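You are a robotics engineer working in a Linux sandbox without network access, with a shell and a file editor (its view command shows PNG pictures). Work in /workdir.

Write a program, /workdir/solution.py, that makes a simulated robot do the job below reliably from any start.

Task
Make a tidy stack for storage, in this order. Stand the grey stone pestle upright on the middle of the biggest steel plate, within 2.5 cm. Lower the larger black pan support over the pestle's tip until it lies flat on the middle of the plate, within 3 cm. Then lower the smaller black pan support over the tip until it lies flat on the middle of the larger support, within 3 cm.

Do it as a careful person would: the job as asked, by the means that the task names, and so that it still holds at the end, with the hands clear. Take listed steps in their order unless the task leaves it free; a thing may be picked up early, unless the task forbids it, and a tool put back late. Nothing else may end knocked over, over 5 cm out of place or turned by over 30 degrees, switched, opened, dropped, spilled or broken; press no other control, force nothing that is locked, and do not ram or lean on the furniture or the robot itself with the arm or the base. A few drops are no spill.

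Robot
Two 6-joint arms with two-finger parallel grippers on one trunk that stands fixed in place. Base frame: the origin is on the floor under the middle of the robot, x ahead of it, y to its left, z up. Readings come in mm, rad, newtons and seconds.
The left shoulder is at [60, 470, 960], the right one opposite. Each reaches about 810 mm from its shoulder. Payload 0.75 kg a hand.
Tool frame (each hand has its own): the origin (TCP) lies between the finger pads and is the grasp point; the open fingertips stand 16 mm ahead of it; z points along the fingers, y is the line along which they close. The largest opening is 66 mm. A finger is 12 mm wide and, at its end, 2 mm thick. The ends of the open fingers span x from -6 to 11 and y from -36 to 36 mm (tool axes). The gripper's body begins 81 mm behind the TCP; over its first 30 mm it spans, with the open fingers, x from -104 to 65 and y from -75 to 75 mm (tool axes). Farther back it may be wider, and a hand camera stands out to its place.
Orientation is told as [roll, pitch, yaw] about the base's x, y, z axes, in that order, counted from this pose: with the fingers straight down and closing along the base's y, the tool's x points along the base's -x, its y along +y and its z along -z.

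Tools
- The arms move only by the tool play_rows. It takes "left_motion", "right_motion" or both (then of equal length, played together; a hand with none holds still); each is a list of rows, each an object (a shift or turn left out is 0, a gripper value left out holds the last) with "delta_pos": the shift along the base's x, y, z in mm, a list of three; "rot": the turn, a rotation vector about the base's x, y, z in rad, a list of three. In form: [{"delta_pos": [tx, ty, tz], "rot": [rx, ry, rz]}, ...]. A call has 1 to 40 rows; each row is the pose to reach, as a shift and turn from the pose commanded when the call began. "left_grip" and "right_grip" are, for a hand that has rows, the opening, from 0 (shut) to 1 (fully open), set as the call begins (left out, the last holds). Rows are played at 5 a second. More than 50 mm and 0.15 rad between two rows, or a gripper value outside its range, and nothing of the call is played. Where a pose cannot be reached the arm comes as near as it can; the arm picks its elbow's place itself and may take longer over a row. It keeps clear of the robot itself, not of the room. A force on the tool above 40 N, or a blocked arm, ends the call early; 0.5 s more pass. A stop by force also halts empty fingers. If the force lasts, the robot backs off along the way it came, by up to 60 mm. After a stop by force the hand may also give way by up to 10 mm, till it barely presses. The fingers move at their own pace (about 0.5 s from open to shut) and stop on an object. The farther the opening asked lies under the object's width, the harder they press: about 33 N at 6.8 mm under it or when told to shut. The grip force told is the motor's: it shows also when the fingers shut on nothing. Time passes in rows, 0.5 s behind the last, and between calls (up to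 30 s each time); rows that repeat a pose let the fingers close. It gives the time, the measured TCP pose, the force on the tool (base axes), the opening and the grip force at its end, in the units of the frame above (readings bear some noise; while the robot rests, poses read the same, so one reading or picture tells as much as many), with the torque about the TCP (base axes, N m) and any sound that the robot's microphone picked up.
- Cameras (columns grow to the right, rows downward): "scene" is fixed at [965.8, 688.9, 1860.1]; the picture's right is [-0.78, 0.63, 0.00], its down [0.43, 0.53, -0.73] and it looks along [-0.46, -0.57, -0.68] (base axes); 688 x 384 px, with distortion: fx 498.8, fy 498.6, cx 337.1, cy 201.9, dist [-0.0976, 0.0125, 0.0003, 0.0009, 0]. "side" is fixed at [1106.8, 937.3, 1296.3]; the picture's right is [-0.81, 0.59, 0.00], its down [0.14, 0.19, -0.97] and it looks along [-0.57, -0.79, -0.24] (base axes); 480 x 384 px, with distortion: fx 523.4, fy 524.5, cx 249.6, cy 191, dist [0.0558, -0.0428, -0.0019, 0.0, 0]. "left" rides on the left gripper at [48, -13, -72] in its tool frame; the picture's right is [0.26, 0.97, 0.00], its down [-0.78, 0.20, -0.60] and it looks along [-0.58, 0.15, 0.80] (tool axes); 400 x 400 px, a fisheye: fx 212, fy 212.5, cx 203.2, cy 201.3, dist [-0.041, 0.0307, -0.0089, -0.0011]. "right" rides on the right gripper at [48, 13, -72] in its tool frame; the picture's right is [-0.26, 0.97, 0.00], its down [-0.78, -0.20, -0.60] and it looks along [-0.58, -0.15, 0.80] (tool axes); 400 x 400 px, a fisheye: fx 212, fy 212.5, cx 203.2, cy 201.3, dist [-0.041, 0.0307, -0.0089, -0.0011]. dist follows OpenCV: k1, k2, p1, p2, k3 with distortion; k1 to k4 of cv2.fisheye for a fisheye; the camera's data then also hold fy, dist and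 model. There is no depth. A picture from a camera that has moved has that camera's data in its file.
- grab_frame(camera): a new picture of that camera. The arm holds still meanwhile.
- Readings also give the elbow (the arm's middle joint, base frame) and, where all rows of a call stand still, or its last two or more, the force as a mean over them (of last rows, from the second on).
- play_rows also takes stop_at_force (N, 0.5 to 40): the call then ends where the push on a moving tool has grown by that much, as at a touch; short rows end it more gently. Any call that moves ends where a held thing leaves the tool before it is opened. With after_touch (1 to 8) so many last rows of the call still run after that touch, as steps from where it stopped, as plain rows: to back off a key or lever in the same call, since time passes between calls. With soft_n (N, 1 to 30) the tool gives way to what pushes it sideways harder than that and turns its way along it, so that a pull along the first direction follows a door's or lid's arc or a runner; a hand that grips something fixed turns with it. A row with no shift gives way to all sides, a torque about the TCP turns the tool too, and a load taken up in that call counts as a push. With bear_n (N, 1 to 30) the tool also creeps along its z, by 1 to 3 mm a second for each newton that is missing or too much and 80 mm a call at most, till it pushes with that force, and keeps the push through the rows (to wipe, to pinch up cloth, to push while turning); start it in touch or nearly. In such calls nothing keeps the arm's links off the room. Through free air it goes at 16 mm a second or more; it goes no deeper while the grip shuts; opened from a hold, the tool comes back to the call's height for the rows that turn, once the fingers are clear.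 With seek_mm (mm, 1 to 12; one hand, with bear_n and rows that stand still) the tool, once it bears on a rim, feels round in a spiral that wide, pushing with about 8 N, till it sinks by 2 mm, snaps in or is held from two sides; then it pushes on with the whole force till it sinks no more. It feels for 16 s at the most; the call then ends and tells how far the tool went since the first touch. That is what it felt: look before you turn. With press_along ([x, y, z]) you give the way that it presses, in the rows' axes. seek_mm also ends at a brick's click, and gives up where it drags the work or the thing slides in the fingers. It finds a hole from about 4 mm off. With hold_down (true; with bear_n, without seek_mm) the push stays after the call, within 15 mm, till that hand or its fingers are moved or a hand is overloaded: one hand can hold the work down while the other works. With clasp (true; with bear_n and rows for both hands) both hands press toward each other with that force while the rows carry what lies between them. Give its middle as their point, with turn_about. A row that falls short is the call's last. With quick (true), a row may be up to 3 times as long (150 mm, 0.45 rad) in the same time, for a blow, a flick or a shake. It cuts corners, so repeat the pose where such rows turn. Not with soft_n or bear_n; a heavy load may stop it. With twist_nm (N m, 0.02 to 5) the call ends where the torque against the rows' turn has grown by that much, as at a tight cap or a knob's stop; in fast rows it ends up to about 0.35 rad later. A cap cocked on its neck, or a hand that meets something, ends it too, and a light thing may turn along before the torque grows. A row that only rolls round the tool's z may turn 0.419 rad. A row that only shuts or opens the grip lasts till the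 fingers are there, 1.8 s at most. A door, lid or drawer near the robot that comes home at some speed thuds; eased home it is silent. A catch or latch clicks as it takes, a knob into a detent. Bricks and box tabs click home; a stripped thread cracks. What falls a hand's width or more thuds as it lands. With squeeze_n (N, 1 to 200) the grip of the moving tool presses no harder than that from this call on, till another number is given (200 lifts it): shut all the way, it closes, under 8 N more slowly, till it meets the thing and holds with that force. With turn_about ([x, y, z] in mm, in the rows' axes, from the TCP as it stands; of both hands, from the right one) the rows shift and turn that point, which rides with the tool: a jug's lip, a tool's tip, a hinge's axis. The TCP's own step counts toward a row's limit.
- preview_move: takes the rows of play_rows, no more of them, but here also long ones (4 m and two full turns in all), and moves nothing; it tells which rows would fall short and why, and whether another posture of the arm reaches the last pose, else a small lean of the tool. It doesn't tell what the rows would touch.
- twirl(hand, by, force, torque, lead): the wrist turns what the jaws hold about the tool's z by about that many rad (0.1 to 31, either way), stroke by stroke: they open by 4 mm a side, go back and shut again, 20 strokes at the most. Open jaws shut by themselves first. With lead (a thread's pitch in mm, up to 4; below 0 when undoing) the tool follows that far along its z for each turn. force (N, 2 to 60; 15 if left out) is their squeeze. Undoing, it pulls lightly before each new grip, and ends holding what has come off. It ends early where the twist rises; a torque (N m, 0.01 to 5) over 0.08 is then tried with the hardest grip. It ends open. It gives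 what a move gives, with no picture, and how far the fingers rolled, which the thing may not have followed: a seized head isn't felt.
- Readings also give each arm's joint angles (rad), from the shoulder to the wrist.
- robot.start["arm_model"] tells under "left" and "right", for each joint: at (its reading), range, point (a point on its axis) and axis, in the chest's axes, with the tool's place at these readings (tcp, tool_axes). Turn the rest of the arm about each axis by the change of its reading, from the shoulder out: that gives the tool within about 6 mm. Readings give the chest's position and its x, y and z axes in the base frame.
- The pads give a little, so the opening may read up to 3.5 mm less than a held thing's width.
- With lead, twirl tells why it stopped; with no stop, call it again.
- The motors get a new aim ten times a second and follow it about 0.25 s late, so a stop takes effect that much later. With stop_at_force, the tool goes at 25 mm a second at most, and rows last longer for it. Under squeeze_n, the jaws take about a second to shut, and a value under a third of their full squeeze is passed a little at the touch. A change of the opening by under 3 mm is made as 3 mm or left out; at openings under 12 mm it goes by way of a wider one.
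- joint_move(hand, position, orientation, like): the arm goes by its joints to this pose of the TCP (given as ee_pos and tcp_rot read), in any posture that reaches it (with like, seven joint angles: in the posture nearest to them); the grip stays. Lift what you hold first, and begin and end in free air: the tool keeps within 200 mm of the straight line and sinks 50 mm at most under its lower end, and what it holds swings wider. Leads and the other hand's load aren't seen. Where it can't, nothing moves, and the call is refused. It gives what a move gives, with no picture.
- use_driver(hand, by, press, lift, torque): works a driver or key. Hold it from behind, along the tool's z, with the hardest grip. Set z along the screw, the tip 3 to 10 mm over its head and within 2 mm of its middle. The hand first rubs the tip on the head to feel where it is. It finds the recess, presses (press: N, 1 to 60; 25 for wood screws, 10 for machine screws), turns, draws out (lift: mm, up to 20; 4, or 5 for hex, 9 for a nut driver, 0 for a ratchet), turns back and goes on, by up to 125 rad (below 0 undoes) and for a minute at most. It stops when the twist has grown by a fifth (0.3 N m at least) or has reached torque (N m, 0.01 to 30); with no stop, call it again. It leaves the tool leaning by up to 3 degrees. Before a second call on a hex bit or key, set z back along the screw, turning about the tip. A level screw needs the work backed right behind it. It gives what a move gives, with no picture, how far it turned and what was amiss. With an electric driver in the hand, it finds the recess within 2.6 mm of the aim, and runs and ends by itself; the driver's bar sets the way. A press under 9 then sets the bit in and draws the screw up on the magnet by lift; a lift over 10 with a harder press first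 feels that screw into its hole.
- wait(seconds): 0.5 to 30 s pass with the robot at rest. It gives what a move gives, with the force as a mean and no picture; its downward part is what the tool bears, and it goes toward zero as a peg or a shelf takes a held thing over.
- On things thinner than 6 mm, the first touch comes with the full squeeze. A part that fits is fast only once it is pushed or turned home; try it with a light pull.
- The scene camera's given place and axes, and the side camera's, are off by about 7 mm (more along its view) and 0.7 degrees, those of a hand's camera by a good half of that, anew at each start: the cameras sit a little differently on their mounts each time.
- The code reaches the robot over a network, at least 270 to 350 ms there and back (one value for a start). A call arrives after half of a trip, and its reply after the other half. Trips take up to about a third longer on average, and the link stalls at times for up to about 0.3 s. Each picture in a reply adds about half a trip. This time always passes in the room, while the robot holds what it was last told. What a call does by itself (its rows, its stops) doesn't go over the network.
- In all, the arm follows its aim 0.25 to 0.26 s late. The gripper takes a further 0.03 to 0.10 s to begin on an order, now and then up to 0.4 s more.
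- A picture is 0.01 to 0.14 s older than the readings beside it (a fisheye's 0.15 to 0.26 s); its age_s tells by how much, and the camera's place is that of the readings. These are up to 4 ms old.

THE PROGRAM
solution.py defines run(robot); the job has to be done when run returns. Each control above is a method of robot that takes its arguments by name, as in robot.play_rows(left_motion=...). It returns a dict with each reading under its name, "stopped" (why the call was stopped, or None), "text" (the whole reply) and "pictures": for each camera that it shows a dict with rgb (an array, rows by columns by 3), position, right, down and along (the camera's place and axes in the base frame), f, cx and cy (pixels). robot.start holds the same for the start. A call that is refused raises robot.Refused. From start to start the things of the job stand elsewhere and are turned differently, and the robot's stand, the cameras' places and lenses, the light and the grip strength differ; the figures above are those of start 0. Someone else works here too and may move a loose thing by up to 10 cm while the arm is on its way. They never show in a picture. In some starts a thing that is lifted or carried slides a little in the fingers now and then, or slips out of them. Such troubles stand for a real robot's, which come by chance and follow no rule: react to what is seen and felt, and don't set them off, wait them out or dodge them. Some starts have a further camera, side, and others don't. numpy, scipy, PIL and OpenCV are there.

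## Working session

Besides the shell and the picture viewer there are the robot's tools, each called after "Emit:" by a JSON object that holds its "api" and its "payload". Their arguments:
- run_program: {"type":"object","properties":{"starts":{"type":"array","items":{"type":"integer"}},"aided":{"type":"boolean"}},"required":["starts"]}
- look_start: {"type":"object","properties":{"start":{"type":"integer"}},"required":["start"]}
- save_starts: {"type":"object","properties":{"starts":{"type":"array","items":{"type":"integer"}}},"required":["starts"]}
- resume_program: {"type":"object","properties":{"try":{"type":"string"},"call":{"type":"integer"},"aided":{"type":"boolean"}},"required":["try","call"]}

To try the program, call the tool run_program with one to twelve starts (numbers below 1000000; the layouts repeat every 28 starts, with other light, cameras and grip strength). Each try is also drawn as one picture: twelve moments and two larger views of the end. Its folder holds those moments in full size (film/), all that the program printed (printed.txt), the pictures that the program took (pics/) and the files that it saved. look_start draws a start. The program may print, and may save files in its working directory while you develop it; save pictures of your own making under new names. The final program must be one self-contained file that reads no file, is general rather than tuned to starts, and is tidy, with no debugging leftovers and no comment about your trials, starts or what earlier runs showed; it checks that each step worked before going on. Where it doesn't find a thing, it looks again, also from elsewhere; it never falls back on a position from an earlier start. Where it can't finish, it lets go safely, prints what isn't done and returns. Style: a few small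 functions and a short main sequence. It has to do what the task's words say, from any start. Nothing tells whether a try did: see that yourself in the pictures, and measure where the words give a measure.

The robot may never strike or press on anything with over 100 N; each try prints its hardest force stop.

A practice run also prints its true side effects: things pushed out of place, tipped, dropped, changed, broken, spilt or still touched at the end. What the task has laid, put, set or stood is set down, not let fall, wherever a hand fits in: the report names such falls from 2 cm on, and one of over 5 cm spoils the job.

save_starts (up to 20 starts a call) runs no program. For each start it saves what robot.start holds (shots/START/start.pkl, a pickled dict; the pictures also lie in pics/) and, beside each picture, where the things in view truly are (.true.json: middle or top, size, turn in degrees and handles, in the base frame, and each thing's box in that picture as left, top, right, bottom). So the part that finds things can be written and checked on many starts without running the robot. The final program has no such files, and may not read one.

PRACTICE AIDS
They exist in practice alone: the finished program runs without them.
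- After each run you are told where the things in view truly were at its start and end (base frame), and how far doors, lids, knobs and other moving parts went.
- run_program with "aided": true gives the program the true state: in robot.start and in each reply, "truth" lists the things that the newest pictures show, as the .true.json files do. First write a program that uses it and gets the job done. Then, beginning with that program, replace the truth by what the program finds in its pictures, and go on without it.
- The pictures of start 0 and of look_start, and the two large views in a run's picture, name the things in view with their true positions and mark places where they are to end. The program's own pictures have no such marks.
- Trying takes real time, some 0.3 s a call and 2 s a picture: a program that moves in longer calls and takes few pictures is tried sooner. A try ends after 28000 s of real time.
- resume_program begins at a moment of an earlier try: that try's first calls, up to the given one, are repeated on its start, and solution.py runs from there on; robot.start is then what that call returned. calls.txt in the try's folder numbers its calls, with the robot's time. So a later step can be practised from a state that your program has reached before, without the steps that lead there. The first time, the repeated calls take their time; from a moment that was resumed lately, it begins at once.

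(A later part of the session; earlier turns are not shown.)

View /workdir/vend.png

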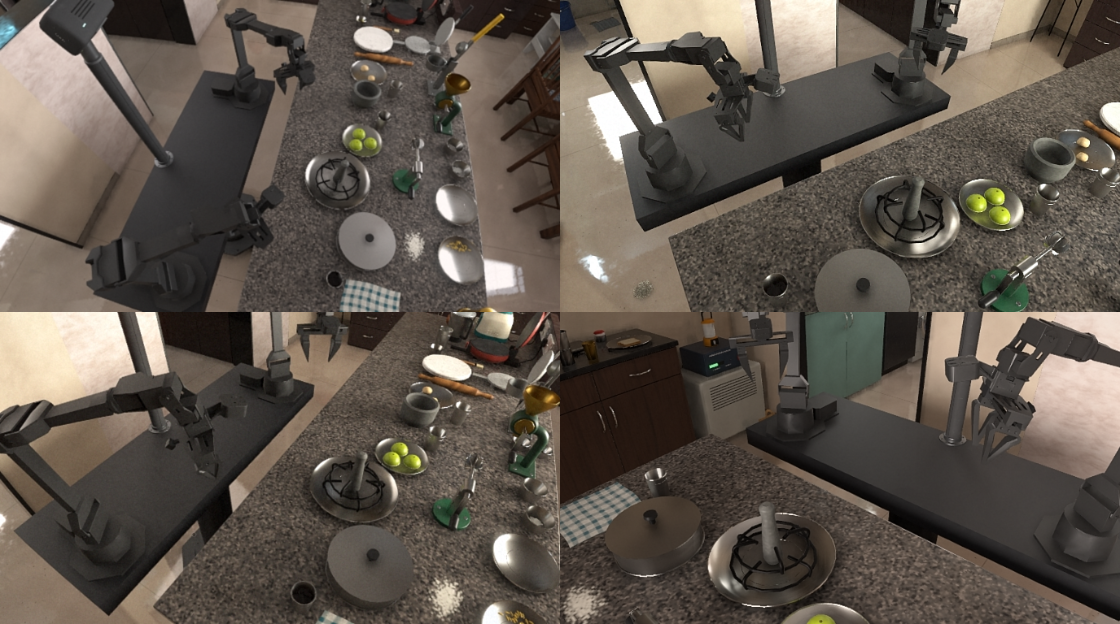

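```bash
cd /workdir && cmp solution.py runs/033_start70076/solution.py && echo "same as tested"; grep -n -E "^(import|from) " solution.py; grep -c -i -E "inject|truth|debug|open\(|pickle|imwrite|aided" solution.py
```

```text
same as tested
7:import itertools
9:import cv2
10:import numpy as np
11:from numpy.linalg import inv, norm
12:from scipy.optimize import least_squares
13:from scipy.spatial.transform import Rotation
0
```

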